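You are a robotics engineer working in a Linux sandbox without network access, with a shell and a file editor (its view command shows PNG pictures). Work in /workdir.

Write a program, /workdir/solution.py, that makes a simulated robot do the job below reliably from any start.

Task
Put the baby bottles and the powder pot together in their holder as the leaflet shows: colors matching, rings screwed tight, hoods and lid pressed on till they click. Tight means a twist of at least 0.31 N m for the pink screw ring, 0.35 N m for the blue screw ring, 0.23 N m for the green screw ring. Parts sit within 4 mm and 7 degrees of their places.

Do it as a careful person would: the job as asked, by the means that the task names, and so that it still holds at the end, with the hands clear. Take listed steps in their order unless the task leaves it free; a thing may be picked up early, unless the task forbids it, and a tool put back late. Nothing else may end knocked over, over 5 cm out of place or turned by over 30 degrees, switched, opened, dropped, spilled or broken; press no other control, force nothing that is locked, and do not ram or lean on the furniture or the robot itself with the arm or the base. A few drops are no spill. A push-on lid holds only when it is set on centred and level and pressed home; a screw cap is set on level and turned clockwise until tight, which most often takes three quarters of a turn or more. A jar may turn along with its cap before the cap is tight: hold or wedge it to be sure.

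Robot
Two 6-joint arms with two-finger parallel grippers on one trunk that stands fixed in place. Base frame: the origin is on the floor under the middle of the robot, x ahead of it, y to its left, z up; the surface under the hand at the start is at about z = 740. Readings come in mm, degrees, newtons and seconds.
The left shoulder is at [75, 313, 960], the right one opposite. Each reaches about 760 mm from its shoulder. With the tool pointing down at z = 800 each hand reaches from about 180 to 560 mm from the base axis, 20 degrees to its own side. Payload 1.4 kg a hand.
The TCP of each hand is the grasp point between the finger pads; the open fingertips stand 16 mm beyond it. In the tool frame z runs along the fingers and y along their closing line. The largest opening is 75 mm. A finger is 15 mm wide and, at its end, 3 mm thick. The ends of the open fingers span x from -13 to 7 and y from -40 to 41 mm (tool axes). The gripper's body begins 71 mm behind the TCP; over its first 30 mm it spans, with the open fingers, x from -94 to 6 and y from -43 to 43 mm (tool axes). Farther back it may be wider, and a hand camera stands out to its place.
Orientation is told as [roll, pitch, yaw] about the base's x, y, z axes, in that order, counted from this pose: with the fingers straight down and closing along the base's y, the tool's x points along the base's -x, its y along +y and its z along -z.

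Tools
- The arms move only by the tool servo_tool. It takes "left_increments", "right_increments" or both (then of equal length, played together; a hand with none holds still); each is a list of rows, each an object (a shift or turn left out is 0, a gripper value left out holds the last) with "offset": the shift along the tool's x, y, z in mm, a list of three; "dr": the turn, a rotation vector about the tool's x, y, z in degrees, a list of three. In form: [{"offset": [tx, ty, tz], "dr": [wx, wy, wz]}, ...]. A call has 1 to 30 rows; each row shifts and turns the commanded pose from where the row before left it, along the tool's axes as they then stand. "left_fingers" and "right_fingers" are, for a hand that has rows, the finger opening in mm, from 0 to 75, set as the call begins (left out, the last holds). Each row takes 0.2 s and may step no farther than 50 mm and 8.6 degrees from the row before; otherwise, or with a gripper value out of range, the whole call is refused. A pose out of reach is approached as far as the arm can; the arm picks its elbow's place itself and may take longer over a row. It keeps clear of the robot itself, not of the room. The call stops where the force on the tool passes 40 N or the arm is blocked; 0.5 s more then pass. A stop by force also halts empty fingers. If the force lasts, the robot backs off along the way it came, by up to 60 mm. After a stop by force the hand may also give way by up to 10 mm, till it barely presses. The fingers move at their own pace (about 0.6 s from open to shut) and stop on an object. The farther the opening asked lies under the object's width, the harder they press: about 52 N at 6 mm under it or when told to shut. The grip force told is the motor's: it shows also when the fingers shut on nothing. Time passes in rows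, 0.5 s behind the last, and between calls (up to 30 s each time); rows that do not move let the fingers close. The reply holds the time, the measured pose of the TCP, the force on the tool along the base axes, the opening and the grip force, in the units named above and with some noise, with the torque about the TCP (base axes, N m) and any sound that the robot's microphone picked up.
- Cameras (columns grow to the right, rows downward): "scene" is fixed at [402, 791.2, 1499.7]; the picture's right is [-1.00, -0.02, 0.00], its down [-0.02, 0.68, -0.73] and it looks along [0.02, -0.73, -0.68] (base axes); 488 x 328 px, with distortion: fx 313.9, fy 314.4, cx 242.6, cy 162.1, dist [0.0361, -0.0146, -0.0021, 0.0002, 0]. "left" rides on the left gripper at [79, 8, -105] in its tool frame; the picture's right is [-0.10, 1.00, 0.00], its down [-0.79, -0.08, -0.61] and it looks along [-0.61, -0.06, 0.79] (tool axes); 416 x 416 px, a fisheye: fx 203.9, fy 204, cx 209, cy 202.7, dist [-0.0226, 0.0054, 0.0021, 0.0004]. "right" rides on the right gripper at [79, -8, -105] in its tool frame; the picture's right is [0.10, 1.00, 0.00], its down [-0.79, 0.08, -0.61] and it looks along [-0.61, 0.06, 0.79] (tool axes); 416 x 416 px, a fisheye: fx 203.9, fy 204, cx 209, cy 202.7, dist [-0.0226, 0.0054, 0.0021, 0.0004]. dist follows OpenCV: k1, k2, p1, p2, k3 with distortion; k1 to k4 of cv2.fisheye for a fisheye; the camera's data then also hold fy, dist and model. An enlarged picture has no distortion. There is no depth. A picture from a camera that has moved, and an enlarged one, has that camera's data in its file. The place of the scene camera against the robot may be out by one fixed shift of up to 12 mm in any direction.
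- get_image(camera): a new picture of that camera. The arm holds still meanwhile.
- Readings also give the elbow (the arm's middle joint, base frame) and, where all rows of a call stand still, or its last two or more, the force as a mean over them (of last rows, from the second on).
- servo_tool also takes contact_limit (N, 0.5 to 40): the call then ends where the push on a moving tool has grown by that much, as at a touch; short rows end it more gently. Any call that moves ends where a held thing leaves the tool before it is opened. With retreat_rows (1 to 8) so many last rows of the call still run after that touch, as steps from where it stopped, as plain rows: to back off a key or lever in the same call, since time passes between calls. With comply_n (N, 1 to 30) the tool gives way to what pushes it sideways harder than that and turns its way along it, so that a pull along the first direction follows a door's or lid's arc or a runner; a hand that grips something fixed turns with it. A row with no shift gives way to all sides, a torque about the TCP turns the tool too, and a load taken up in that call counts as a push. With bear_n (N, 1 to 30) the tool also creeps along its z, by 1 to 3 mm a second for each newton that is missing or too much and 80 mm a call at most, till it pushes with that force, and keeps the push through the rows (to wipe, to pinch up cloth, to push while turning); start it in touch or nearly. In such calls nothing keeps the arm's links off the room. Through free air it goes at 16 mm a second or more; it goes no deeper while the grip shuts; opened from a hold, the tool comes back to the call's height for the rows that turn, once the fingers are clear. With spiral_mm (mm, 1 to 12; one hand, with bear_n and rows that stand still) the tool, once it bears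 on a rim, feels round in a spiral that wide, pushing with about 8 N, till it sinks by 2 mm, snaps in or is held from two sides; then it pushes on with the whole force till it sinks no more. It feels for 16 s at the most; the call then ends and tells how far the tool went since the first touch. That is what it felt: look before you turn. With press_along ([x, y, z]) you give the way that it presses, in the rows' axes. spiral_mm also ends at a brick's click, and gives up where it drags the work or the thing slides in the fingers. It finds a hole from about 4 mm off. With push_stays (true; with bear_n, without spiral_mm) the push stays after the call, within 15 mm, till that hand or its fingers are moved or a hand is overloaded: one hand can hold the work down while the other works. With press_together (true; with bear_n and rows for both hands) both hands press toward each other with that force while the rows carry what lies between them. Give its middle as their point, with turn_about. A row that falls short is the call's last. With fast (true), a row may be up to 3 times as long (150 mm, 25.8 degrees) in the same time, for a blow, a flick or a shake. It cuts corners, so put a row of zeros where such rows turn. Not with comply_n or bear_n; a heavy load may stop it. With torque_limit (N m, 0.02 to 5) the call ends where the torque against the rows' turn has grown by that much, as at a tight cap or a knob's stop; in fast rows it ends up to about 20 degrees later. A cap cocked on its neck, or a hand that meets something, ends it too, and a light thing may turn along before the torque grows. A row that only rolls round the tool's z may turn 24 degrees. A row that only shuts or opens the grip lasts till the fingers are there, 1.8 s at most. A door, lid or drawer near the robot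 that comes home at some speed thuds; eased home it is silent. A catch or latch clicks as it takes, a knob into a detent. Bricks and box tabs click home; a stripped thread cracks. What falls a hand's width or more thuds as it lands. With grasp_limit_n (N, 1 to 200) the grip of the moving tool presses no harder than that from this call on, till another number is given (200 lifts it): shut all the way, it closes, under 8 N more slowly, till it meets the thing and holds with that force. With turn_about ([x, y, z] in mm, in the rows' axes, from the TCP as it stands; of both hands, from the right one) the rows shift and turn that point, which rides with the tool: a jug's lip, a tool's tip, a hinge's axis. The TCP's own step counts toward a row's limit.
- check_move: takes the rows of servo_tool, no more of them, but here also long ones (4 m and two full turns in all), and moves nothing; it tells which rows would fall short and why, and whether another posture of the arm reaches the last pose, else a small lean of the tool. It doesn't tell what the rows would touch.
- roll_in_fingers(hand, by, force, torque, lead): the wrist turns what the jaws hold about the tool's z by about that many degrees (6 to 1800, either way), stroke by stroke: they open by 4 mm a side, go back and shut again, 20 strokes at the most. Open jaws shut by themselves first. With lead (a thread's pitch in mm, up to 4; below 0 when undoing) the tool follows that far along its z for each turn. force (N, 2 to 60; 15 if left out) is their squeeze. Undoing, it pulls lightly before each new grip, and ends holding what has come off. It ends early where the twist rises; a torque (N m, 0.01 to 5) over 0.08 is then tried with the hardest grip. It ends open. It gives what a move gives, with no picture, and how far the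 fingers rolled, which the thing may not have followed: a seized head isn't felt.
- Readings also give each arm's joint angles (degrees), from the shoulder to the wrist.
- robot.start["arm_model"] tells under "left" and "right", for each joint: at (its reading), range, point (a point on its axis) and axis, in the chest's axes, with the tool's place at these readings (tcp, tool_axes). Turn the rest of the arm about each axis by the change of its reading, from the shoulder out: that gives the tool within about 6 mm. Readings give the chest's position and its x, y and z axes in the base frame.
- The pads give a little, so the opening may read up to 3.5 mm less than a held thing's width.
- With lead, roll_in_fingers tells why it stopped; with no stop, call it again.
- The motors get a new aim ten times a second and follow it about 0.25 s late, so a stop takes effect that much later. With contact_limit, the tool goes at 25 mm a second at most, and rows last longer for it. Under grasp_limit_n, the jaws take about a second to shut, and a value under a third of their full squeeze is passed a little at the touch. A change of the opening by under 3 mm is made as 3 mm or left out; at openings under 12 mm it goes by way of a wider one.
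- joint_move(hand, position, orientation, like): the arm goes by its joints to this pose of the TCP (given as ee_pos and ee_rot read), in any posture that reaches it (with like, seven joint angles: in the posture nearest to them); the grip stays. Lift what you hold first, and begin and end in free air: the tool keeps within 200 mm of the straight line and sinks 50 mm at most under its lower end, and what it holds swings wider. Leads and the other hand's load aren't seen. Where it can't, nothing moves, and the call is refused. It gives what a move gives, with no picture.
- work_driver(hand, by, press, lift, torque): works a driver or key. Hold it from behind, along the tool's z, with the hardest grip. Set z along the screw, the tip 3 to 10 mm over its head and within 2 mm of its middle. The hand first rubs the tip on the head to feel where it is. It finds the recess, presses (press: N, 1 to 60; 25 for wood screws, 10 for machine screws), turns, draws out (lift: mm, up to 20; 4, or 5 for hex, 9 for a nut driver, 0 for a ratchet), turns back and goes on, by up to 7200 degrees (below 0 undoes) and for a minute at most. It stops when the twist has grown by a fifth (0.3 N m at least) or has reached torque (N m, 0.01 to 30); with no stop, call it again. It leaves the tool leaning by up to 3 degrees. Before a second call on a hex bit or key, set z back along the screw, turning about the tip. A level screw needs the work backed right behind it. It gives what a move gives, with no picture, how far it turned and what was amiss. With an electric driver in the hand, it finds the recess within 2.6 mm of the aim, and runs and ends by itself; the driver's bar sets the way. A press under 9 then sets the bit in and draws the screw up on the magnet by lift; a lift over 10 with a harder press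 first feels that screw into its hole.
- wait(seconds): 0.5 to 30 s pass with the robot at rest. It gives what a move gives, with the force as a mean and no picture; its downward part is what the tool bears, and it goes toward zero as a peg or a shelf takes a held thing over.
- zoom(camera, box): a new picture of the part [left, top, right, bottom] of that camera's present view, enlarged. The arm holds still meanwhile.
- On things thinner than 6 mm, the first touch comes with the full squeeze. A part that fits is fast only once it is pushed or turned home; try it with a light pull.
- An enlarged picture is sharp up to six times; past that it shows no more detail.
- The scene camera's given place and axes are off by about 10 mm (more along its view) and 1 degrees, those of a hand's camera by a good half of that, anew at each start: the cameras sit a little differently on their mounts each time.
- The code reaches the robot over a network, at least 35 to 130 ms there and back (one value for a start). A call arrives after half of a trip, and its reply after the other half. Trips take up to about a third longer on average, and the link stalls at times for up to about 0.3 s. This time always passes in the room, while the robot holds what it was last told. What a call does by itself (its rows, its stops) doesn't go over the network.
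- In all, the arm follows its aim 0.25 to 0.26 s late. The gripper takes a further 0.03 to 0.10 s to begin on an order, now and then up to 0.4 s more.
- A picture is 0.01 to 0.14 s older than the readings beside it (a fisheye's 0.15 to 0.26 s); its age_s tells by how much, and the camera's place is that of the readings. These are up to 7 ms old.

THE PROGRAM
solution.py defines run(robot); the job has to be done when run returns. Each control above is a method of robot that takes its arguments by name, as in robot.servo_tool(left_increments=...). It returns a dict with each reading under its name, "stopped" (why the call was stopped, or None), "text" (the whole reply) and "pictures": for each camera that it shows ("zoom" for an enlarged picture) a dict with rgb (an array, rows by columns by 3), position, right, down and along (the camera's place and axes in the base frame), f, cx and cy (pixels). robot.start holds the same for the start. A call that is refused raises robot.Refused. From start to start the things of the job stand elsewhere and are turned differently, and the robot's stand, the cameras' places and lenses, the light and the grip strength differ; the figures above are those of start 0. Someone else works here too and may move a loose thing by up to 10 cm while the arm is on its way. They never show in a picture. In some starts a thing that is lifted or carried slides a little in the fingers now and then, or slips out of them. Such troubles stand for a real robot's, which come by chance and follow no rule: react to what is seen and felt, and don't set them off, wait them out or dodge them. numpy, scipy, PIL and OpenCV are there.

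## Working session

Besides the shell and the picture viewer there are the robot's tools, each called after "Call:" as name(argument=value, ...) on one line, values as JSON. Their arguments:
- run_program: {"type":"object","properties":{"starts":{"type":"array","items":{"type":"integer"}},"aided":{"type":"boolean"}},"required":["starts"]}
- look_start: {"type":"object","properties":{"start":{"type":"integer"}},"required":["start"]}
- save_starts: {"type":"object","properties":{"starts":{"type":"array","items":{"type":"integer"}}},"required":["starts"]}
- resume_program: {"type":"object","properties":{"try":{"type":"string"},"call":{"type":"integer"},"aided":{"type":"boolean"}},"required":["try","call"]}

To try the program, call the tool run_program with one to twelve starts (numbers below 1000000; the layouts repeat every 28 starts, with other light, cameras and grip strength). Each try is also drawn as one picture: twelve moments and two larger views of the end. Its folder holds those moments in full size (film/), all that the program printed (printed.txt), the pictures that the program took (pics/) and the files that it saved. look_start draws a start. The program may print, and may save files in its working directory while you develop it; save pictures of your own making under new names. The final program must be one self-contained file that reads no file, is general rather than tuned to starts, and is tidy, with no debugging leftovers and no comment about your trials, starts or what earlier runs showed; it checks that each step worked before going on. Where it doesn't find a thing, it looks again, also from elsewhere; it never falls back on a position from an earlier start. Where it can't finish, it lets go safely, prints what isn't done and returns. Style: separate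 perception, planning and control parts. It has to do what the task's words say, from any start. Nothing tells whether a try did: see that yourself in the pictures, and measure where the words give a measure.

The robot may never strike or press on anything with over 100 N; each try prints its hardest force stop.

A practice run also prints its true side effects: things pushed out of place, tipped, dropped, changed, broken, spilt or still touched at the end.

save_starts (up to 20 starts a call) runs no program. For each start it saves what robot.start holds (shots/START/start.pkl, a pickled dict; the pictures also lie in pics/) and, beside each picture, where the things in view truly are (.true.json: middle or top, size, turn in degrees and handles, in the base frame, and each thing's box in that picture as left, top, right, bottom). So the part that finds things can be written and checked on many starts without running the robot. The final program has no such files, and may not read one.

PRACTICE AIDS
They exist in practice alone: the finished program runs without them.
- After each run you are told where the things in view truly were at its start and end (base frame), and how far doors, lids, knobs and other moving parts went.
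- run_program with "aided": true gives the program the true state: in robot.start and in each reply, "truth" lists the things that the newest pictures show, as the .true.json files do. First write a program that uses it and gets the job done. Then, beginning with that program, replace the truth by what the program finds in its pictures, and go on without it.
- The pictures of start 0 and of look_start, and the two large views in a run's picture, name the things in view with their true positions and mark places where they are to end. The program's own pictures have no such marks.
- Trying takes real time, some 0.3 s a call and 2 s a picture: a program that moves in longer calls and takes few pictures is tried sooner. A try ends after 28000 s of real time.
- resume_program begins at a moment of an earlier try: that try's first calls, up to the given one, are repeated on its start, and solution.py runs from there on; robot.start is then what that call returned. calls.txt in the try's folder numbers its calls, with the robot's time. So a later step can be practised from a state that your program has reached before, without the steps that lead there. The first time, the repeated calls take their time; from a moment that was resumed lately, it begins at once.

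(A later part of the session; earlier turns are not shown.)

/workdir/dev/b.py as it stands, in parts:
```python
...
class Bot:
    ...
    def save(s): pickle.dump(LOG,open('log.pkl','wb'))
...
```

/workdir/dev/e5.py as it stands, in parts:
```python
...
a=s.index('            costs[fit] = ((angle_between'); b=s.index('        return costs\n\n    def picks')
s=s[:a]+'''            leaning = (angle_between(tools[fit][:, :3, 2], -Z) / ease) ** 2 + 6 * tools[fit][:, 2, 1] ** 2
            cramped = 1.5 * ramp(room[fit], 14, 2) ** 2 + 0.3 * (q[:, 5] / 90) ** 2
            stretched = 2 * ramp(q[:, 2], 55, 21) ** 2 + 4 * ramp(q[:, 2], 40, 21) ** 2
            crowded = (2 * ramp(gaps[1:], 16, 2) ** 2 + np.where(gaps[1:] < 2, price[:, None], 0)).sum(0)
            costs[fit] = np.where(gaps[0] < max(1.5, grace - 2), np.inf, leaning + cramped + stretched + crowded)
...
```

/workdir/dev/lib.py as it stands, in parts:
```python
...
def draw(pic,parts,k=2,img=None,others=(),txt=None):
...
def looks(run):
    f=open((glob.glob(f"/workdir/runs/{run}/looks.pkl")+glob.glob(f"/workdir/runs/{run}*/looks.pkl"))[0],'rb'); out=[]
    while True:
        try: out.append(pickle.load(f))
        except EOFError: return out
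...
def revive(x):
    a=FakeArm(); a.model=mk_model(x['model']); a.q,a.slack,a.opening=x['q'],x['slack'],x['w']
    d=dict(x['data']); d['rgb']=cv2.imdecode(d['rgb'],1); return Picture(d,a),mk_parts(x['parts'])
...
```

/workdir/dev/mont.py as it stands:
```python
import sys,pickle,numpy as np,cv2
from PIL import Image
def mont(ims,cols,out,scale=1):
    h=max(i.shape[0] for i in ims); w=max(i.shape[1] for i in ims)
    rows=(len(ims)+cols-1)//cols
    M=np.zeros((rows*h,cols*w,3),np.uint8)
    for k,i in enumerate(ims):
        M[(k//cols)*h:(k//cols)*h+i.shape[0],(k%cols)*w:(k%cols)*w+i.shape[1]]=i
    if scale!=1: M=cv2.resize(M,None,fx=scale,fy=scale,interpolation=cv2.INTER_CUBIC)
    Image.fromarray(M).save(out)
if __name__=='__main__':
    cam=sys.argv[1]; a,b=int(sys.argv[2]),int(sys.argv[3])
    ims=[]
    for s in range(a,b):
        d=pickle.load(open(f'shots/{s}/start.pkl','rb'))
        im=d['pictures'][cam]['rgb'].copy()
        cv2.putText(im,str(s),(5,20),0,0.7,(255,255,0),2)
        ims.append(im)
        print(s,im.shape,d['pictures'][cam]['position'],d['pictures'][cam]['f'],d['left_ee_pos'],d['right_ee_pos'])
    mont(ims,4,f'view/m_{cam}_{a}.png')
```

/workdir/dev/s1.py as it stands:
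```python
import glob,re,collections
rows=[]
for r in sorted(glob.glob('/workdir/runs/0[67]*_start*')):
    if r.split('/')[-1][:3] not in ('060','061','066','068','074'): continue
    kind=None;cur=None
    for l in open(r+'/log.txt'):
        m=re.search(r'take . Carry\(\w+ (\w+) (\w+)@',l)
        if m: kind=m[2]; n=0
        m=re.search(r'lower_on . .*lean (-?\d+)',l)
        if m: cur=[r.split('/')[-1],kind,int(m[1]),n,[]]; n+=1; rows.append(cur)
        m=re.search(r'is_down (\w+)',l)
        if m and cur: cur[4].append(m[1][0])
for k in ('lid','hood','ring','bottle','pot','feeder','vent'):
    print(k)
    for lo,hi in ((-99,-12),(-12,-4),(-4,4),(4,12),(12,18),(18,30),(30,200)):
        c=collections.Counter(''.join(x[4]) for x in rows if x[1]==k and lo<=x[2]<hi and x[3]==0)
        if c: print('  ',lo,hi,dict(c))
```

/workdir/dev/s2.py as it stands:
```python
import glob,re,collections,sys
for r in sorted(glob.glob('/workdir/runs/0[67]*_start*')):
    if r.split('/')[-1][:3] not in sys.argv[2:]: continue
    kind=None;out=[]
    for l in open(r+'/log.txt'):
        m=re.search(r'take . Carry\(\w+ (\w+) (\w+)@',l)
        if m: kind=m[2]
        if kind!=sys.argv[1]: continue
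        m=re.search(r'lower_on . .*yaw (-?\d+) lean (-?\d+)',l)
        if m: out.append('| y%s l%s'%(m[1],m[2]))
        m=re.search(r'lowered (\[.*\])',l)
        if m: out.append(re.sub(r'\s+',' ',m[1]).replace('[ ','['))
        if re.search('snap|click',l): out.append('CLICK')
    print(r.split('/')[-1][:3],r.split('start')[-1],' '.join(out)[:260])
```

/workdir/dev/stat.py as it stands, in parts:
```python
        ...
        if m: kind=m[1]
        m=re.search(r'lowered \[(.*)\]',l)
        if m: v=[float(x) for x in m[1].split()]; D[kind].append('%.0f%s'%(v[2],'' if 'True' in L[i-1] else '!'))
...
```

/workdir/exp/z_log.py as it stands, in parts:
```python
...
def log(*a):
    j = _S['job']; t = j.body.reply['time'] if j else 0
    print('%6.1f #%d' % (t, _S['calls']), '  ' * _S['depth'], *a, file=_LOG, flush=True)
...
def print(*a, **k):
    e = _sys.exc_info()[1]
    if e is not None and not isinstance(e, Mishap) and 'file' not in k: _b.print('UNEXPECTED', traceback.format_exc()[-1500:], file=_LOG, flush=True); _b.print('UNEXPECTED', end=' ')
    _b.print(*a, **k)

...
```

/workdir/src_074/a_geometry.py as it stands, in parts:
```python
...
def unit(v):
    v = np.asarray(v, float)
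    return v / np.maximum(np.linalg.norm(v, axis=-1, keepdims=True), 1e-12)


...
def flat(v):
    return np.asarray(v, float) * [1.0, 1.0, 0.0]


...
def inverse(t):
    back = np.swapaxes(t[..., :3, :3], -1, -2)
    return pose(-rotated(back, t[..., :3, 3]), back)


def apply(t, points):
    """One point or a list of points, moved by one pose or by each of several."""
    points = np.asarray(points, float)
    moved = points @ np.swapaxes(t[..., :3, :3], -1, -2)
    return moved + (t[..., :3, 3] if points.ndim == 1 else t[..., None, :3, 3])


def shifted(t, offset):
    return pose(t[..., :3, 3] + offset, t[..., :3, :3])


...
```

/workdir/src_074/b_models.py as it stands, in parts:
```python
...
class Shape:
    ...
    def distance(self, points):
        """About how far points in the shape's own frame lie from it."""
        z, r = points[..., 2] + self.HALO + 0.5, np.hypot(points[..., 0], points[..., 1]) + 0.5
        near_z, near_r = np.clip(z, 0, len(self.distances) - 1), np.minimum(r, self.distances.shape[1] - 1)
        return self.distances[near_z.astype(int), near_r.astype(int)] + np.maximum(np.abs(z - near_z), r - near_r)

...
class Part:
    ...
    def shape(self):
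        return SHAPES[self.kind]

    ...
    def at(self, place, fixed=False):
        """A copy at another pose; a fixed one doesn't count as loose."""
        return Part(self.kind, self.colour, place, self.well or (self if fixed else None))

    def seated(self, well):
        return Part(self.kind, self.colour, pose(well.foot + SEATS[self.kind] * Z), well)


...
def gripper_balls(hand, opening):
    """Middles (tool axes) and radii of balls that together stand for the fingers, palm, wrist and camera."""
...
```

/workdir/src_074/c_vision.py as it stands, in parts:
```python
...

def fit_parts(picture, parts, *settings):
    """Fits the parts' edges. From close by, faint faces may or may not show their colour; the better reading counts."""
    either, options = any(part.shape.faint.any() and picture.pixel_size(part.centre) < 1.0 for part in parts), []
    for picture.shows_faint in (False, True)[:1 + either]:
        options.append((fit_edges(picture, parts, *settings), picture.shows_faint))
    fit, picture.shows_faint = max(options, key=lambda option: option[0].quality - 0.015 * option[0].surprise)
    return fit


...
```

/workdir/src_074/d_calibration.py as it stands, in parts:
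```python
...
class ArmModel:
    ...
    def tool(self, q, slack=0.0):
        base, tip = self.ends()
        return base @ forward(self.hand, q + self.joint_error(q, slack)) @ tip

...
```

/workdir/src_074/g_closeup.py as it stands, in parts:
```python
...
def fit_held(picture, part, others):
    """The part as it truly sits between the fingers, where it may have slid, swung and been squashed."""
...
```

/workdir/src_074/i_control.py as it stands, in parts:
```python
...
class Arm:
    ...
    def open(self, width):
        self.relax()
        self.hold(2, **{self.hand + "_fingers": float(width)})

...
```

```bash
cd /workdir; sed -n 1,153p src/b_models.py; cat dev/lib.py | head -70; cat dev/lk.py
```

```text
# =============================================================================
# Models of the parts and of the gripper
# =============================================================================

def box(xs, ys, zs):
    return list(itertools.product(xs, ys, zs))


def along(corners, spacing):
    """Points about evenly spread along a polyline, with its direction at each."""
    corners = np.asarray(corners, float)
    points, tangents = [], []
    for a, b in zip(corners, corners[1:]):
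        count = max(1, int(round(length(b - a) / spacing)))
        points.append(a + np.outer((np.arange(count) + 0.5) / count, b - a))
        tangents.append(np.tile(unit(b - a), (count, 1)))
    return np.vstack(points), np.vstack(tangents)


class Shape:
    """A body of revolution. Its profile runs (radius, height) from the bottom, round the outside.

    painted lists the profile's segments that bear the part's colour (all, if left out), faint those on which it
    only shows from close by. The largest patch of that colour has its middle at the height mark and shows an area
    of about patch mm2; vivid tells how saturated it looks. bulk is the profile of what else must not be touched.
    soft is the width at which a part is gripped that gives in the fingers.
    """
    HALO = 50
    SWELL = 1.012   # colours bleed, so that a part looks a little wider than it is

    def __init__(self, profile, patch, mark, painted=None, faint=(), centre=None, bulk=(), vivid=1.0, soft=0.0):
        self.profile = np.array(profile, float) * [self.SWELL, 1.0]
        self.start, self.end = self.profile[:-1], self.profile[1:]
        step = unit(self.end - self.start)
        self.normal = np.c_[step[:, 1], -step[:, 0]]
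        count = len(self.start)
        self.painted = np.isin(np.arange(count), range(count) if painted is None else painted)
        self.faint = np.isin(np.arange(count), faint)
        self.radius, self.height = self.profile.max(0)
        self.middle, self.span = self.height / 2 * Z, np.hypot(self.radius, self.height / 2)
        self.patch, self.mark, self.vivid, self.soft = patch, mark * Z, vivid, soft
        self.centre = (self.height / 2 if centre is None else centre) * Z
        rim = np.vstack([along(line, 0.5)[0] for line in (profile, bulk) if len(line)])
        widths = np.full(int(self.height) + 2 * self.HALO, -1.0)
        np.maximum.at(widths, np.round(rim[:, 1]).astype(int) + self.HALO, rim[:, 0])
        self.reach = widths.max()
        self.distances = ndimage.distance_transform_edt(np.arange(self.reach + self.HALO) > widths[:, None] + 0.5)
        levels = np.flatnonzero(widths >= 0)
        levels = np.unique(np.r_[levels[::15], levels[-1], np.flatnonzero(widths == self.reach)[[0, -1]]])
        self.skin = np.vstack([widths[z] * direction(np.arange(0, 360, 30)) + (z - self.HALO) * Z for z in levels])

    def distance(self, points):
        """About how far points in the shape's own frame lie from it."""
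        z, r = points[..., 2] + self.HALO + 0.5, np.hypot(points[..., 0], points[..., 1]) + 0.5
        near_z, near_r = np.clip(z, 0, len(self.distances) - 1), np.minimum(r, self.distances.shape[1] - 1)
        return self.distances[near_z.astype(int), near_r.astype(int)] + np.maximum(np.abs(z - near_z), r - near_r)

    def hit(self, eye, rays):
        """For each ray from the eye: its multiple at the first hit (inf if none) and the segment."""
        (r0, z0), (r1, z1) = self.start.T, self.end.T
        level = z0 == z1
        slope = (r1 - r0) / np.where(level, 1.0, z1 - z0)
        rise = np.where(np.abs(rays[:, 2:]) < 1e-9, 1e-9, rays[:, 2:])
        at_eye = r0 + slope * (eye[2] - z0)
        a = np.sum(rays[:, :2] ** 2, 1)[:, None] - (slope * rise) ** 2
        b = (rays[:, :2] @ eye[:2])[:, None] - slope * rise * at_eye
        c = eye[:2] @ eye[:2] - at_eye ** 2
        root = np.sqrt(np.where(b * b - a * c >= 0, b * b - a * c, np.nan))
        a = np.where(np.abs(a) < 1e-12, 1e-12, a)
        t = np.stack([(-b - root) / a, (-b + root) / a])
        z = eye[2] + t * rise
        t = np.where((t > 0) & ((z - z0) * (z - z1) <= 0), t, np.inf).min(0)
        plane = (z0 - eye[2]) / rise
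        r = np.hypot(eye[0] + plane * rays[:, :1], eye[1] + plane * rays[:, 1:2])
        t = np.where(level, np.where((plane > 0) & ((r - r0) * (r - r1) <= 0), plane, np.inf), t)
        return t.min(1), t.argmin(1)

    def edges(self, eye, spacing):
        """Points and tangents of the rims and outlines that may show from the eye."""
        points, tangents = [], []
        for i in range(1, len(self.start)):
            r, z = self.profile[i]
            before, after = self.normal[i - 1], self.normal[i]
            ring = direction(np.linspace(0, 360, int(np.clip(6.3 * r / spacing, 8, 90)), endpoint=False))
            rim = r * ring + z * Z
            sight = eye - rim
            faces = [n[0] * np.sum(ring * sight, 1) + n[1] * sight[:, 2] > 0 for n in (before, after)]
            marked = before @ after < 0.75 or self.painted[i - 1] != self.painted[i]
            shows = (faces[0] != faces[1]) | (faces[0] & marked)
            points.append(rim[shows])
            tangents.append(np.cross(Z, ring[shows]))
        for a, b, n in zip(self.start, self.end, self.normal):
            if n[0] < 0.05:
                continue
            cosine = (n[0] * a[0] + n[1] * (a[1] - eye[2])) / (n[0] * max(length(eye[:2]), 1e-6))
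            count = int(min(length(b - a) / spacing, 30))
            if abs(cosine) < 1 and count:
                r, z = (a + np.outer((np.arange(count) + 0.5) / count, b - a)).T
                for sign in (-1, 1):
                    out = direction(heading(eye) + sign * np.degrees(np.arccos(cosine)))
                    points.append(np.outer(r, out) + np.outer(z, Z))
                    tangents.append(np.tile(unit((b - a)[0] * out + (b - a)[1] * Z), (count, 1)))
        return np.vstack(points), np.vstack(tangents)


# A feeder is a bottle with its vent, teat and ring on, once the ring is screwed down.
SHAPES = {
    "bottle": Shape([(0, 0), (24.4, 0), (25.9, 1.5), (25.9, 11.5), (26.1, 18.5), (26, 70.2), (26.1, 81.7),
                     (26, 85.5), (17.9, 98), (17.9, 112), (15.9, 112), (15.9, 98), (0, 98)],
                    560, 76, painted=[3, 5], centre=80, bulk=[(26, 0), (26, 92)], vivid=0.6),
    "pot": Shape([(0, 0), (24.5, 0), (26, 1.5), (26, 52), (21.8, 52), (21.8, 61), (18.6, 61), (18.6, 52),
                  (0, 52)], 3200, 32, centre=50),
    "vent": Shape([(0, 0), (2.5, 0.6), (3.9, 3.3), (3.9, 79.3), (11.1, 79.3), (14.1, 85), (17, 85), (17, 90),
                   (8.55, 90), (8.55, 98.2), (7.2, 100.2), (0, 100.2)], 1050, 72, centre=87.5),
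    "teat": Shape([(0, 0), (17.5, 0), (17.5, 2.5), (13.4, 2.5), (13.4, 12), (12.4, 15.7), (10, 19.5), (7, 23),
                   (5.5, 27), (5.1, 28.5), (5.6, 31.5), (3.5, 36), (0, 36)],
                  700, 11, painted=range(3, 12), faint=range(3), centre=8, soft=27.1),
    "ring": Shape([(19, 0), (26, 0), (26, 13.3), (21.9, 13.3), (21.9, 21.5), (14.3, 21.5), (14.3, 13.3),
                   (19, 13.3), (19, 0)], 1900, 11, centre=15),
    "feeder": Shape([(0, 0), (24.4, 0), (25.9, 1.5), (25.9, 11.5), (26.1, 18.5), (26, 70.2), (26.1, 81.7), (26, 85.5),
                     (17.9, 98), (17.9, 101.3), (26, 101.3), (26, 114.6), (21.9, 114.6), (21.9, 122.8), (13.4, 122.8),
                     (13.4, 129), (10, 136.5), (5.5, 144), (5.6, 148.5), (3.5, 153), (0, 153)],
                    1500, 112, painted=[3, 5, 9, 10, 11, 12, 13], centre=108, bulk=[(26, 0), (26, 110)], vivid=0.7),
    "hood": Shape([(0, 0), (26, 0), (25.4, 41), (23, 43), (12, 44.5), (0, 45)], 3000, 23, centre=30, soft=51.4),
    "lid": Shape([(0, 0), (26, 0), (26, 11), (25, 12), (0, 12)], 2200, 6),
    "well": Shape([(27.2, 0), (32, 0), (32, 26), (30, 26), (27.2, 23.5), (27.2, 0)], 2200, 13, centre=20,
                  bulk=[(50, -8), (50, 0)]),
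}
PLATE = 8.0
TEAT_RIM = 4.2   # how far over a teat's foot the fingertips come to rest on its rim
WELL_PITCH = 80.0
WELL_ORDER = ("pink", "blue", "green", "yellow")
WELL_OFFSETS = WELL_PITCH * (np.arange(4) - 1.5)
BOTTLE_COLOURS = WELL_ORDER[:3]
# The leaflet's order, and how high over its well's floor each part ends.
SEATS = {"pot": 0.0, "bottle": 0.0, "vent": 27.0, "teat": 117.0, "feeder": 0.0, "ring": 101.3, "lid": 52.0,
         "hood": 114.6}
STEPS = list(SEATS)
STACKS = {**dict.fromkeys(BOTTLE_COLOURS, ("bottle", "vent", "teat", "ring", "hood")), "yellow": ("pot", "lid")}
OWN_COLOURS = {"pot": "cream", "vent": "teal", "teat": "amber"}


def kit(stacks):
    """The kind and colour of each part that the stacks are made of."""
    return [(kind, OWN_COLOURS.get(kind, colour)) for colour, kinds in stacks.items() for kind in ("well", *kinds)]


KIT = kit(STACKS)


@dataclass(eq=False)
import glob,pickle,sys,json,time,os
for f in sorted(glob.glob('/workdir/src/[a-y]_*.py')): exec(compile(open(f).read(),f,'exec'))
np.set_printoptions(precision=2,suppress=True,linewidth=200)
from mont import mont
from PIL import Image
campose=camera_pose
def truth_parts(T):
    out=[]
    for t in T:
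        n=t['name']; p=np.array(t['centre']); col=n.split()[0]; p0=np.array([p[0],p[1],t['foot_top_z'][0]])
        if 'holder' in n:
            for i,c in enumerate(WELL_ORDER): out.append(('well',c,pose(p0+direction(t['yaw'])*(i-1.5)*WELL_PITCH+PLATE*Z)))
        elif 'baby' in n: out.append(('bottle',col,pose(p0)))
        elif 'ring' in n: out.append(('ring',col,pose(p0)))
        elif 'hood' in n: out.append(('hood',col,pose(p0)))
        elif 'teat' in n: out.append(('teat','amber',pose(p0)))
        elif 'lid' in n: out.append(('lid','yellow',pose(p0)))
        elif 'pot' in n: out.append(('pot','cream',pose(p0)))
    return out
def draw(pic,parts,k=2,img=None,others=(),txt=None):
    im=cv2.resize(np.clip(pic.rgb,0,255).astype(np.uint8),None,fx=k,fy=k,interpolation=cv2.INTER_CUBIC) if img is None else img
    for i,part in enumerate(parts):
        if not pic.sees(part.centre,-40): continue
        e=outline(pic,part,[p for p in others if p is not part])
        for p,c in zip(e.pixels,e.coloured):
            x,y=(p+.5)*k-.5; cv2.circle(im,(int(round(x*8)),int(round(y*8))),5,(255,0,0) if c else (0,255,255),-1,cv2.LINE_AA,3)
        if len(e.pixels) and txt: cv2.putText(im,txt[i],tuple((e.pixels.min(0)*k).astype(int)),0,0.4,(255,255,0))
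    return im
def things(s):
    seen={}
    for c in ('scene','left','right'):
        for t in json.load(open(f'/workdir/shots/{s%28}/pics/000_{c}.true.json'))['things']:
            seen[(t['name'],tuple(t['centre']))]=t
    return list(seen.values())
class FakeArm: pass
def load_survey(s,run=None,cal=False):
    run=run or [r for r in ('011','023','024') if glob.glob(f'/workdir/runs/{r}_start{s}/log.pkl')][0]
    L=pickle.load(open(f'/workdir/runs/{run}_start{s}/log.pkl','rb')); pics=[]; arms={}
    for h in SIDE:
        l=[x for x in L if x['h']==h]; st=l[0]
        nominal=inverse(forward(h,st['q']))@camera_pose(st['pic'])
        old=pickle.load(open(f'/workdir/dev/stock{s}.pkl','rb'))[0][h]
        a=FakeArm(); a.model=ArmModel(h,old[1]); a.nominal=nominal
        if cal: a.model.errors=old[0].copy()
        arms[h]=a
        for x in l:
            if x['tag']=='survey' or x['tag']=='start':
                a.q,a.slack,a.opening=x['q'],x['slack'],x['w']; pics.append(Picture(x['pic'],a))
    for a in arms.values(): a.model.tint=wood_tint([p for p in pics if p.model is a.model])
    return arms,pics
def truth_list(s):
    out=[(k,c,apply(p,SHAPES[k].centre)) for k,c,p in truth_parts(things(s))]
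    for t in things(s):
        if 'vent' in t['name']: out.append(('vent','teal',np.array(t['centre'],float)))
    return out
def old_parts(s): return [Part(*p) for p in pickle.load(open(f'/workdir/dev/stock{s}.pkl','rb'))[1]]
def gauge(parts,s):
    """similarity-free offset field: returns function truth->model"""
    A=[];B=[]
    for p in parts:
        for k,c,x in truth_list(s):
            if (k,c)==(p.kind,p.colour) and k in('ring','hood','well','bottle','pot') and length(x-p.centre)<40: A.append(x[:2]);B.append(p.centre[:2])
    A,B=np.array(A),np.array(B); a,b=A.mean(0),B.mean(0); u,_,v=np.linalg.svd((B-b).T@(A-a)); R=np.eye(3); R[:2,:2]=u@v
    return pose(np.r_[b,0]-R@np.r_[a,0],R)
def looks(run):
    f=open((glob.glob(f"/workdir/runs/{run}/looks.pkl")+glob.glob(f"/workdir/runs/{run}*/looks.pkl"))[0],'rb'); out=[]
    while True:
        try: out.append(pickle.load(f))
        except EOFError: return out
def mk_model(d):
import sys; sys.path.insert(0,'/workdir/dev')
from lib import *
# usage: lk.py run n n n ...   (raw pictures with the model's parts drawn in; suffix r = raw only)
L=looks(sys.argv[1]); ims=[]
for a in sys.argv[2:]:
    n=int(a.rstrip('r')); x=[l for l in L if l['n']==n][0]; pic,P=revive(x)
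    k=480/pic.rgb.shape[1]
    im=draw(pic,[] if a.endswith('r') else [p for p in P if length(p.centre-pic.eye)<420],k=k,others=P)
    cv2.putText(im,a,(4,14),0,0.5,(255,255,0)); ims.append(im[:480,:480])
while len(ims)%3 and len(ims)>3: ims.append(0*ims[0])
rows=[np.hstack(ims[i:i+3]) for i in range(0,len(ims),3)]
Image.fromarray(np.vstack(rows)).save('/workdir/view/a.png')
```

```bash
cd /workdir; cat > dev/s3.py <<'E'
import sys; sys.path.insert(0,'/workdir/dev')
from lib import *
import re
ims=[]
for r in sorted(glob.glob('/workdir/runs/074_start*')):
    name=r.split('/')[-1]; L={l['n']:l for l in looks(name)}
    lines=open(r+'/log.txt').read().split('\n')
    last=None
    for i,l in enumerate(lines):
        m=re.search(r'GATE pic(\d+) lid prior (\[.*?\]) d \[(.*)\]',l)
        if m: last=(int(m[1]),np.array(eval(m[2])),np.array(m[3].split(),float),[x for x in lines[i-3:i] if 'fit_parts' in x][-1].split('Fit')[1][:12])
        m=re.search(r'lowered \[(.*)\]',l)
        if m and last:
            n,prior,d,q=last; last=None; x=L[n]; pic,P=revive(x)
            T={t['name']:t for t in x['truth']}
            lid=[p for p in P if p.kind=='lid'][0]
            others=[p for p in P if p is not lid and p.colour not in('yellow','cream')]
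            seat=prior+d
            well=[p for p in P if p.kind=='well' and p.colour=='yellow'][0]; pot=[p for p in P if p.kind=='pot'][0]
            off=seat-lid.seated(well).foot
            shown=[p.at(shifted(p.pose,off)) for p in (well,pot)]
            f,s=fit_held(pic,lid,others+shown)
            tl=np.array(T['pot lid']['centre']) if 'pot lid' in T else np.nan*Z; tp=[t for k,t in T.items() if 'pot' in k and 'lid' not in k]; tp=np.array(tp[0]['centre']) if tp else np.nan*Z
            ax=unit(flat(pic.tool[:3,0])); R=np.array([ax,np.cross(Z,ax)])
            print(name,n,q,'believed',(R@(f.centre-seat)).round(1),'true',(R@(tl-tp)).round(1),'err',(R@(tl-tp-f.centre+seat)).round(1),'tilt',T.get('pot lid',{}).get('tilt'),'lowered z',m[1].split()[-1], 'eye',(R@(pic.eye-seat)).round(),round(pic.eye[2]-seat[2]))
            k=400/pic.rgb.shape[1]; im=draw(pic,[f]+shown,k=k,others=others+[f]+shown); cv2.putText(im,'%s %d z%s'%(name[9:],n,m[1].split()[-1]),(4,14),0,0.5,(255,255,0)); ims.append(im[:400,:400])
while len(ims)%4: ims.append(0*ims[0])
Image.fromarray(np.vstack([np.hstack(ims[i:i+4]) for i in range(0,12,4)])).save('/workdir/view/a.png')
E
OMP_NUM_THREADS=1 python3 dev/s3.py
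```

```text
074_start112 213  q0.45 s0.64 believed [-1.4 -0.7] true [-2.8  0.5] err [-1.4  1.2] tilt 0 lowered z 3.2 eye [78. -9.] 141
074_start122 214  q0.63 s0.61 believed [-0.5  0.5] true [0. 0.] err [ 0.5 -0.5] tilt 1 lowered z 3.5 eye [64.  2.] 136
074_start126 197  q0.62 s0.64 believed [ 0.3 -0.2] true [0.8 0.6] err [0.5 0.8] tilt 0 lowered z 6.1 eye [88. -5.] 135
074_start126 202  q0.54 s0.64 believed [-2.2  0.4] true [-4.9  1.1] err [-2.7  0.7] tilt 0 lowered z 10.3 eye [85. -4.] 134
074_start126 207  q0.61 s0.65 believed [3.6 0.1] true [2.2 0.5] err [-1.4  0.4] tilt 1 lowered z 4.9 eye [93. -5.] 132
074_start134 201  q0.38 s0.64 believed [0.8 0.7] true [-1.1  1.6] err [-2.  1.] tilt 0 lowered z 12.5 eye [83. -9.] 138
074_start134 206  q0.44 s0.64 believed [-5.  -0.8] true [-4.7  2.6] err [0.2 3.4] tilt 1 lowered z 14. eye [ 83. -11.] 141
074_start134 211  q0.52 s0.65 believed [ 1.  -0.5] true [-1.4  0. ] err [-2.4  0.5] tilt 0 lowered z 6. eye [ 93. -10.] 129
074_start144 189  q0.49 s0.62 believed [0.7 0.1] true [-2.2  0.3] err [-2.9  0.3] tilt 1 lowered z 8.2 eye [113. -10.] 120
074_start147 232  q0.56 s0.62 believed [ 0.9 -0.7] true [-0.9 -0.5] err [-1.8  0.2] tilt 1 lowered z 3.2 eye [69.  8.] 133
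074_start152 236  q0.33 s0.63 believed [-0.4 -1.2] true [ 0.2 -1.4] err [ 0.7 -0.1] tilt 1 lowered z 2.2 eye [ 77. -11.] 136
074_start184 212  q0.50 s0.39 believed [ 0.8 -0.5] true [-0.7 -0.7] err [-1.5 -0.2] tilt 2 lowered z 10.3 eye [105.  -6.] 102
074_start184 217  q0.06 s0.30 believed [ 3.2 -1.2] true [ -2.7 -10.9] err [-5.8 -9.7] tilt 2 lowered z 7.7 eye [112.  -8.] 85
074_start184 222  q0.29 s0.38 believed [1.9 1.9] true [-4.9 -9. ] err [ -6.8 -10.9] tilt 1 lowered z 8.4 eye [116.  -3.] 82
074_start184 227  q0.15 s0.36 believed [-0.9  2.7] true [-4.3 -6.8] err [-3.4 -9.5] tilt 2 lowered z 7.5 eye [119.  -2.] 71
074_start184 238  q0.42 s0.60 believed [1.1 2.9] true [1.9 1.2] err [ 0.8 -1.7] tilt 1 lowered z 3.3 eye [68. 10.] 152
```

View /workdir/view/a.png

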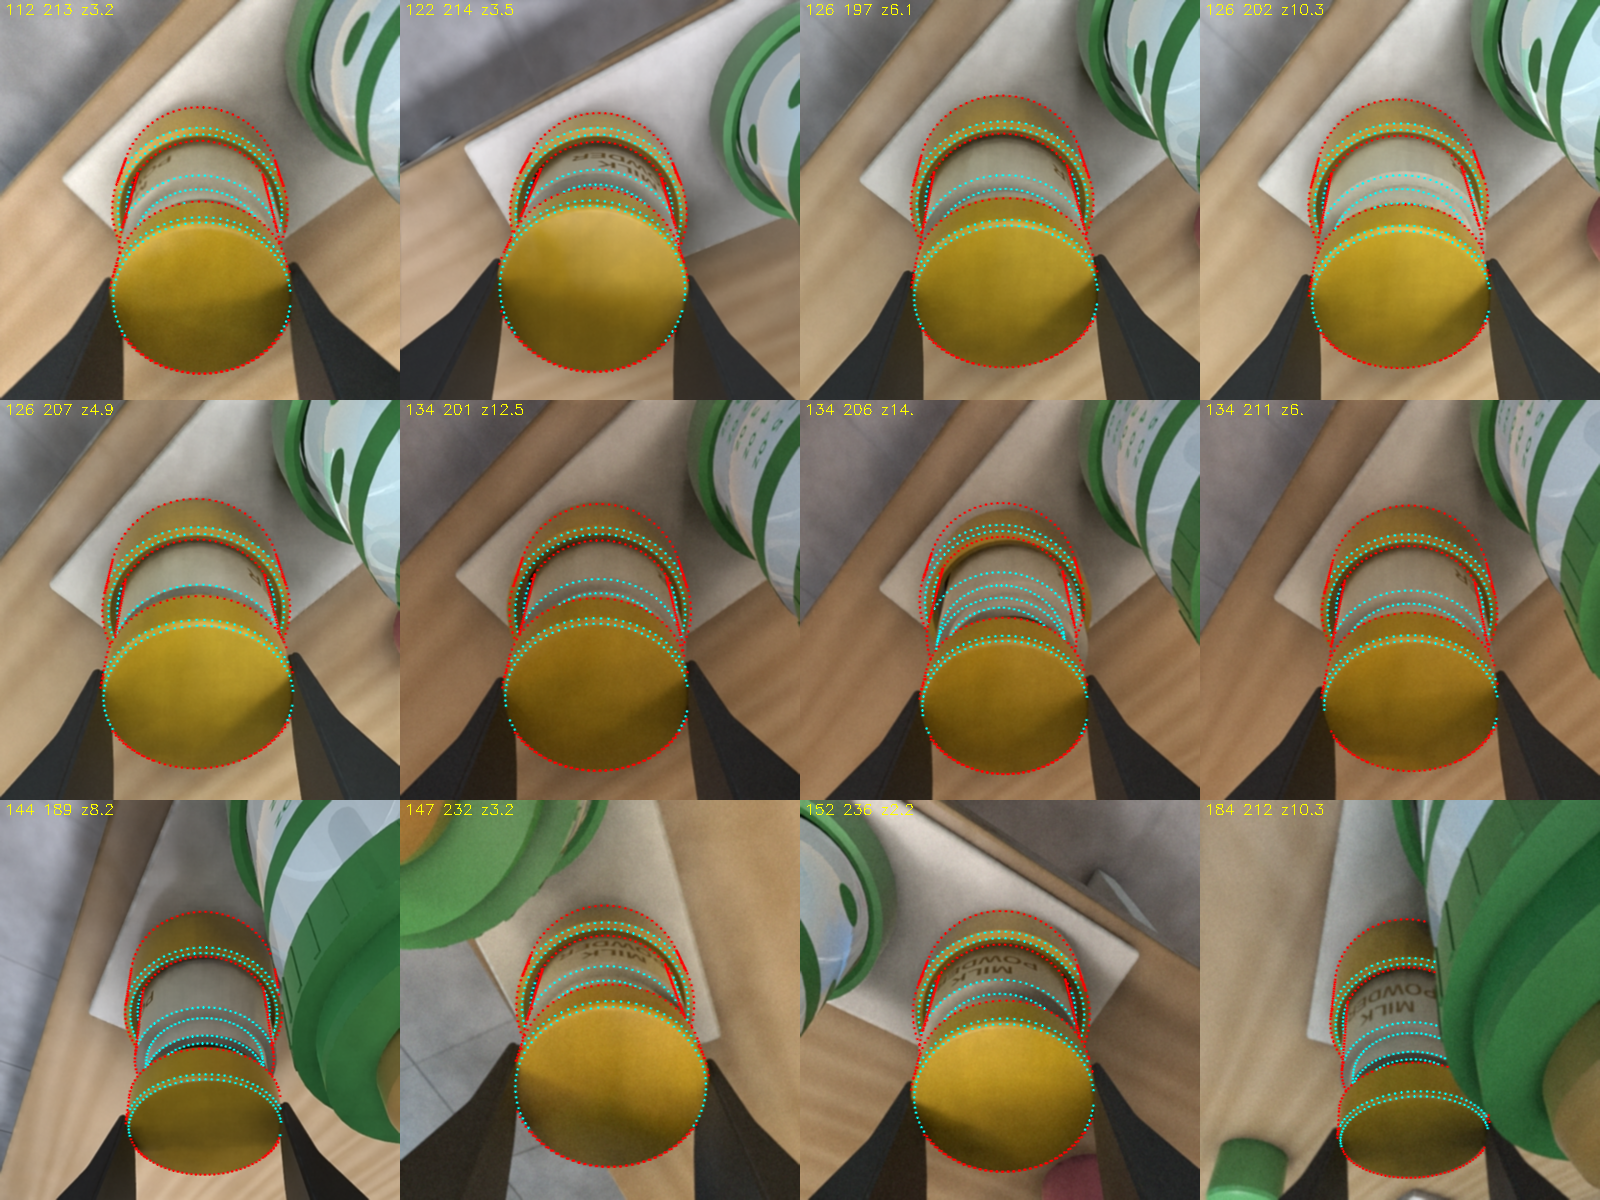

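```bash
cd /workdir; cat >> dev/s1.py <<'E'
print()
for k in ('lid','hood','ring','bottle','pot','vent'):
    print(k,[(n,sum(x[4][-1:]==['T'] for x in rows if x[1]==k and x[3]==n),sum(1 for x in rows if x[1]==k and x[3]==n)) for n in range(4)])
E
python3 dev/s1.py | tail -7
cat > dev/s4.py <<'E'
import glob,re,collections,numpy as np
Q=collections.defaultdict(list)
for r in sorted(glob.glob('/workdir/runs/0[67]*_start*')):
    if r.split('/')[-1][:3] not in ('066','068','074'): continue
    fits=[]
    for l in open(r+'/log.txt'):
        m=re.search(r'fit_parts pic(\d+) .*Fit q([\d.]+) s([\d.]+) d\[(.*)\]',l)
        if m: fits.append((int(m[1]),float(m[2]),np.array(m[4].split(),float)))
        m=re.search(r'GATE pic(\d+) (\w+)',l)
        if m:
            f=[x for x in fits if x[0]==int(m[1])]
            if f: Q[m[2]].append((f[0][1],np.hypot(*f[0][2][:2]),f[0][2][2]))
for k,v in Q.items():
    v=np.array(v); print(k,len(v),'q pct',np.percentile(v[:,0],[2,10,25,50,90]).round(2),'rej',(v[:,0]<=.45).mean().round(2),'dz',np.percentile(v[:,2],[2,10,50,90,98]).round(1), 'dxy low', np.sort(v[(v[:,0]<=.45)&(v[:,0]>.3),1]).round(1)[::-1][:14])
E
python3 dev/s4.py
```

```text
lid [(0, 20, 41), (1, 5, 19), (2, 9, 14), (3, 1, 5)]
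hood [(0, 110, 110), (1, 0, 0), (2, 0, 0), (3, 0, 0)]
ring [(0, 105, 113), (1, 7, 8), (2, 0, 1), (3, 1, 1)]
bottle [(0, 118, 121), (1, 1, 2), (2, 1, 1), (3, 0, 0)]
pot [(0, 36, 42), (1, 3, 5), (2, 2, 2), (3, 0, 0)]
vent [(0, 113, 119), (1, 4, 6), (2, 2, 2), (3, 0, 0)]
pot 52 q pct [0.59 0.63 0.65 0.7  0.8 ] rej 0.02 dz [-2.5 -1.3 -0.2  0.5  0.8] dxy low [12.2]
bottle 150 q pct [0.   0.68 0.73 0.83 0.93] rej 0.03 dz [-2.3 -1.3 -0.4  0.6  1.1] dxy low []
vent 157 q pct [0.   0.17 0.47 0.71 0.93] rej 0.23 dz [-5.2 -2.5 -0.5  1.5  4.4] dxy low [3.5 2.2 1.9 1.2 1.  0.8 0.2]
teat 213 q pct [0.49 0.54 0.61 0.69 0.8 ] rej 0.01 dz [-3.6 -2.8 -0.8  0.6  1.4] dxy low [5.6 1.  0.7]
ring 146 q pct [0.53 0.58 0.61 0.66 0.78] rej 0.0 dz [-3.4 -2.6 -1.2  0.2  1.5] dxy low []
feeder 134 q pct [0.63 0.71 0.78 0.87 0.95] rej 0.0 dz [-1.6 -1.  -0.4  0.2  0.6] dxy low []
lid 90 q pct [0.03 0.34 0.42 0.49 0.62] rej 0.38 dz [-4.4 -3.8 -1.2  0.8  1.4] dxy low [7.4 4.  3.6 3.3 2.3 2.3 2.2 2.1 2.  1.9 1.6 1.2 1.1 1. ]
hood 134 q pct [0.56 0.65 0.7  0.75 0.87] rej 0.01 dz [-1.8 -1.   0.2  1.4  2.1] dxy low []
```

```bash
cd /workdir; python3 dev/s2.py pot 060 061 066 068 074 | awk '{n=gsub(/\|/,"|"); if (n>1) print}'; python3 dev/s2.py pot 074;  python3 dev/s2.py ring 066 068 074 | awk '{n=gsub(/\|/,"|"); if (n>3) print}'
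```

```text
060 82 | y-10 l30 | y-10 l34 [1.2 -0. 2. ] [1.2 -0. 2. ]
061 102 | y-29 l53 [13.4 -15.2 26.7] [15.6 -16.3 26.3] | y-24 l53 [13.2 -16.4 27.2] [16.9 -16.8 27.2] | y-24 l53 [-1. -2. 2.2] [-1. -2. 2.2] | y40 l4 [3.7 2.4 25.3] [4. 3.7 27. ] | y64 l1 [3.9 1.4 24.3] [5.7 -0.2 26.5] | y79 l-1 [1. -1. 1.6] [1. -1. 1.6]
061 98 | y-20 l2 [4.5 -5.7 28.8] [4.6 -6.1 28.2] | y-15 l1 [-1.8 0.8 3.6] [-1.8 0.8 3.6]
066 128 | y5 l9 [6.1 -7.3 26.4] [6.1 -7.7 26.6] | y5 l8 [-6.4 -6.7 3.5] [-6.4 -6.7 3.5]
066 235 | y-20 l57 [9.9 -8.1 25.8] [0.4 3.1 13. ] | y-20 l56 [1.7 -1.2 1.4] [1.7 -1.2 1.4]
074 112 | y55 l2 [1.1 0.6 3.3] [1.1 0.6 3.3]
074 122 | y-29 l29 [-0.1 -2.1 1.7] [-0.1 -2.1 1.7]
074 126 | y-20 l2 [-0.3 -0.6 3.4] [-0.3 -0.6 3.4]
074 134 | y35 l24 [1.3 0.4 1.8] [1.3 0.4 1.8]
074 144 | y-19 l0 [0.4 0.2 2.8] [0.4 0.2 2.8]
074 147 | y44 l30 [0.2 -0.4 2.2] [0.2 -0.4 2.2]
074 152 | y0 l10 [0.6 -1. 2.6] [0.6 -1. 2.6]
074 184 | y-60 l22 [-0.8 -2.2 1.3] [-0.8 -2.2 1.3]
068 117 | y35 l12 [4.1 4.8 12.9] [4.4 5.1 12.9] | y35 l13 [2. 0.6 -0.4] [2. 0.6 -0.4] | y-80 l2 [0.5 -0.8 2. ] [0.5 -0.8 2. ] | y-74 l-2 [0.5 1. 1.1] [0.5 1. 1.1]
068 119 | y49 l9 [-0.5 -0.7 -1. ] [-0.5 -0.7 -1. ] | y-45 l4 [0.3 -0.6 1.9] [0.3 -0.6 1.9] | y-99 l2 [4. 1.1 12.5] [5. 1.1 12.8] | y-89 l1 [0.4 -1.2 1.3] [0.4 -1.2 1.3]
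074 112 | y-60 l1 [0.6 -0.4 0.9] [0.6 -0.4 0.9] | y-44 l11 [-1.1 0.9 1.2] [-1.1 0.9 1.2] | y9 l7 [3.7 3.9 13.1] [5.4 3.3 13.7] | y9 l8 [0.2 -0. 1.9] [0.2 -0. 1.9]
074 122 | y0 l5 [1.3 -0.2 1.1] [1.3 -0.2 1.1] | y9 l28 [1. -0.1 0.7] [1. -0.1 0.7] | y10 l-1 [3.5 1.6 12.2] [3.3 1.4 12.8] | y10 l0 [-0.4 -0.1 -1. ] [-0.4 -0.1 -1. ]
074 184 | y35 l14 [0.6 -1.1 1. ] [0.6 -1.1 1. ] | y-10 l5 [-1.4 0.1 1.8] [-1.4 0.1 1.8] | y0 l7 [2.2 2. 13.6] [2.6 1.5 13.8] | y0 l7 [-0.8 -0.6 1.5] [-0.8 -0.6 1.5]
```

```bash
cd /workdir; sed -n 229,262p src/b_models.py; cat > dev/s5.py <<'E'
import sys; sys.path.insert(0,'/workdir/dev')
from lib import *
L={l['n']:l for l in looks('074_start184')}
for n in (211,212,214,216,217,219,221,222,227):
    pic,P=revive(L[n]); T={t['name']:t for t in L[n]['truth']}
    f=[p for p in P if p.name=='green feeder'][0]
    m,r=gripper_balls('left',51); d=f.shape.distance(apply(inverse(f.pose)@pic.tool,m))-r
    print(n,'gap %.0f'%d.min(),m[d.argmin()].round(),r[d.argmin()],'eye gap %.0f'%f.shape.distance(apply(inverse(f.pose),pic.eye[None]))[0],L[n]['q'].round(),L[n]['slack'].round(1),[(k[:12],t['centre'],t['tilt']) for k,t in T.items() if 'green s' in k or 'powder' in k or 'holder' in k])
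E
OMP_NUM_THREADS=1 python3 dev/s5.py
```

```text
def finger_points(points, opening):
    """Points of one finger as they lie on both fingers at an opening."""
    shifted_out = np.asarray(points, float) + opening / 2 * Y
    return np.vstack([shifted_out, shifted_out * [1, -1, 1]])


def gripper_blocks(opening):
    pieces = [half for piece in FINGER_PIECES for half in np.split(finger_points(piece, opening), 2)]
    return [Block(piece) for piece in pieces] + list(PALM)


# Sections of a finger as (z, lowest x, thickness).
FINGER_SECTIONS = ((FINGERTIP, -7, 2.5), (7, -12, 3), (-2, -19, 5), (-11, -28, 6.5), (-20, -36, 9), (-30, -45, 12),
                   (-35, -62, 14), (-40, -79, 17), (-46, -96, 20), (-58, -96, 28))


def body_distance(points):
    """About how far points lie from the robot's mast, from its deck and from the bases of its arms."""
    x, y, z = np.moveaxis(points, -1, 0)
    deck, base = np.stack([x - 176, z - 854]), np.stack([np.hypot(x - 60, np.abs(y) - 300) - 72, z - 1000])
    return np.min([x - 110] + [np.hypot(*np.maximum(d, 0)) + np.minimum(d.max(0), 0) for d in (deck, base)], 0)


def gripper_balls(hand, opening):
    """Middles (tool axes) and radii of balls that together stand for the fingers, palm, wrist and camera."""
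    finger = [(x, y, z) for z, low, thickness in FINGER_SECTIONS
              for x in np.linspace(low, 8, int((8 - low) / 13) + 2) for y in (0, thickness)]
    palm = box(np.linspace(-86, 0, 6), np.linspace(-38, 38, 5), [-72, -93])
    wrist = box([-44], [0], [-125, -166, -200])
    camera = [(x, 8 * SIDE[hand], -126) for x in (15, 35, 55)] + [(82, 8 * SIDE[hand], -122)]
    radii = 2 * len(finger) * [0] + len(palm) * [11] + len(wrist) * [38] + [14, 14, 14, 18]
    return np.vstack([finger_points(finger, opening), palm, wrist, camera]), np.array(radii, float)
211 gap 33 [  8.  34. -20.] 0.0 eye gap 44 [51. 64. 32. 54. 94.  8.] [ 1.  1. -1. -1.  1.  1.] [('bottle holde', [388.0, -21.0, 757.0], 0), ('milk powder ', [428.0, -136.0, 779.0], 0), ('green screw ', [402.0, -59.0, 860.0], 0)]
212 gap 23 [  8.  40. -35.] 0.0 eye gap 39 [51. 66. 33. 53. 94.  8.] [ 1. -1.  1. -1.  1.  1.] [('bottle holde', [388.0, -21.0, 757.0], 0), ('milk powder ', [428.0, -136.0, 779.0], 0), ('green screw ', [402.0, -59.0, 860.0], 0)]
214 gap 40 [ 8. 26. 15.] 0.0 eye gap 68 [48. 62. 30. 59. 93.  4.] [-1.  1. -1.  1. -1. -1.] [('bottle holde', [388.0, -21.0, 757.0], 0), ('milk powder ', [428.0, -136.0, 778.0], 0), ('green screw ', [402.0, -59.0, 860.0], 0)]
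216 gap 26 [  0.  19. -72.] 11.0 eye gap 40 [51. 56. 51. 42. 93.  3.] [ 1. -1.  1. -1. -1. -1.] [('bottle holde', [388.0, -21.0, 757.0], 0), ('milk powder ', [428.0, -136.0, 778.0], 0), ('green screw ', [402.0, -59.0, 860.0], 0)]
217 gap 18 [  8.  26. -58.] 0.0 eye gap 26 [51. 57. 55. 37. 93.  3.] [ 1.  1.  1. -1.  1. -1.] [('bottle holde', [388.0, -21.0, 757.0], 0), ('milk powder ', [428.0, -136.0, 778.0], 0), ('green screw ', [402.0, -59.0, 860.0], 0)]
219 gap 63 [  8.  46. -46.] 0.0 eye gap 77 [54. 61. 32. 54. 94.  5.] [ 1.  1. -1.  1.  1.  1.] [('bottle holde', [388.0, -21.0, 757.0], 0), ('milk powder ', [427.0, -135.0, 778.0], 0), ('green screw ', [402.0, -59.0, 860.0], 0)]
221 gap 27 [  0.  38. -72.] 11.0 eye gap 44 [51. 51. 60. 33. 93.  3.] [-1. -1.  1. -1. -1. -1.] [('bottle holde', [388.0, -21.0, 757.0], 0), ('milk powder ', [427.0, -135.0, 778.0], 0), ('green screw ', [402.0, -59.0, 860.0], 0)]
222 gap 14 [  0.  38. -93.] 11.0 eye gap 30 [52. 52. 64. 29. 93.  3.] [-0.3  1.   1.  -1.   1.  -0.6] [('bottle holde', [388.0, -21.0, 757.0], 0), ('milk powder ', [427.0, -135.0, 778.0], 0), ('green screw ', [402.0, -59.0, 860.0], 0)]
227 gap 5 [  0.  38. -93.] 11.0 eye gap 28 [52. 49. 71. 21. 93.  3.] [-1.  1.  1. -1.  1. -1.] [('bottle holde', [388.0, -21.0, 757.0], 0), ('milk powder ', [427.0, -135.0, 778.0], 0), ('green screw ', [402.0, -59.0, 860.0], 0)]
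```

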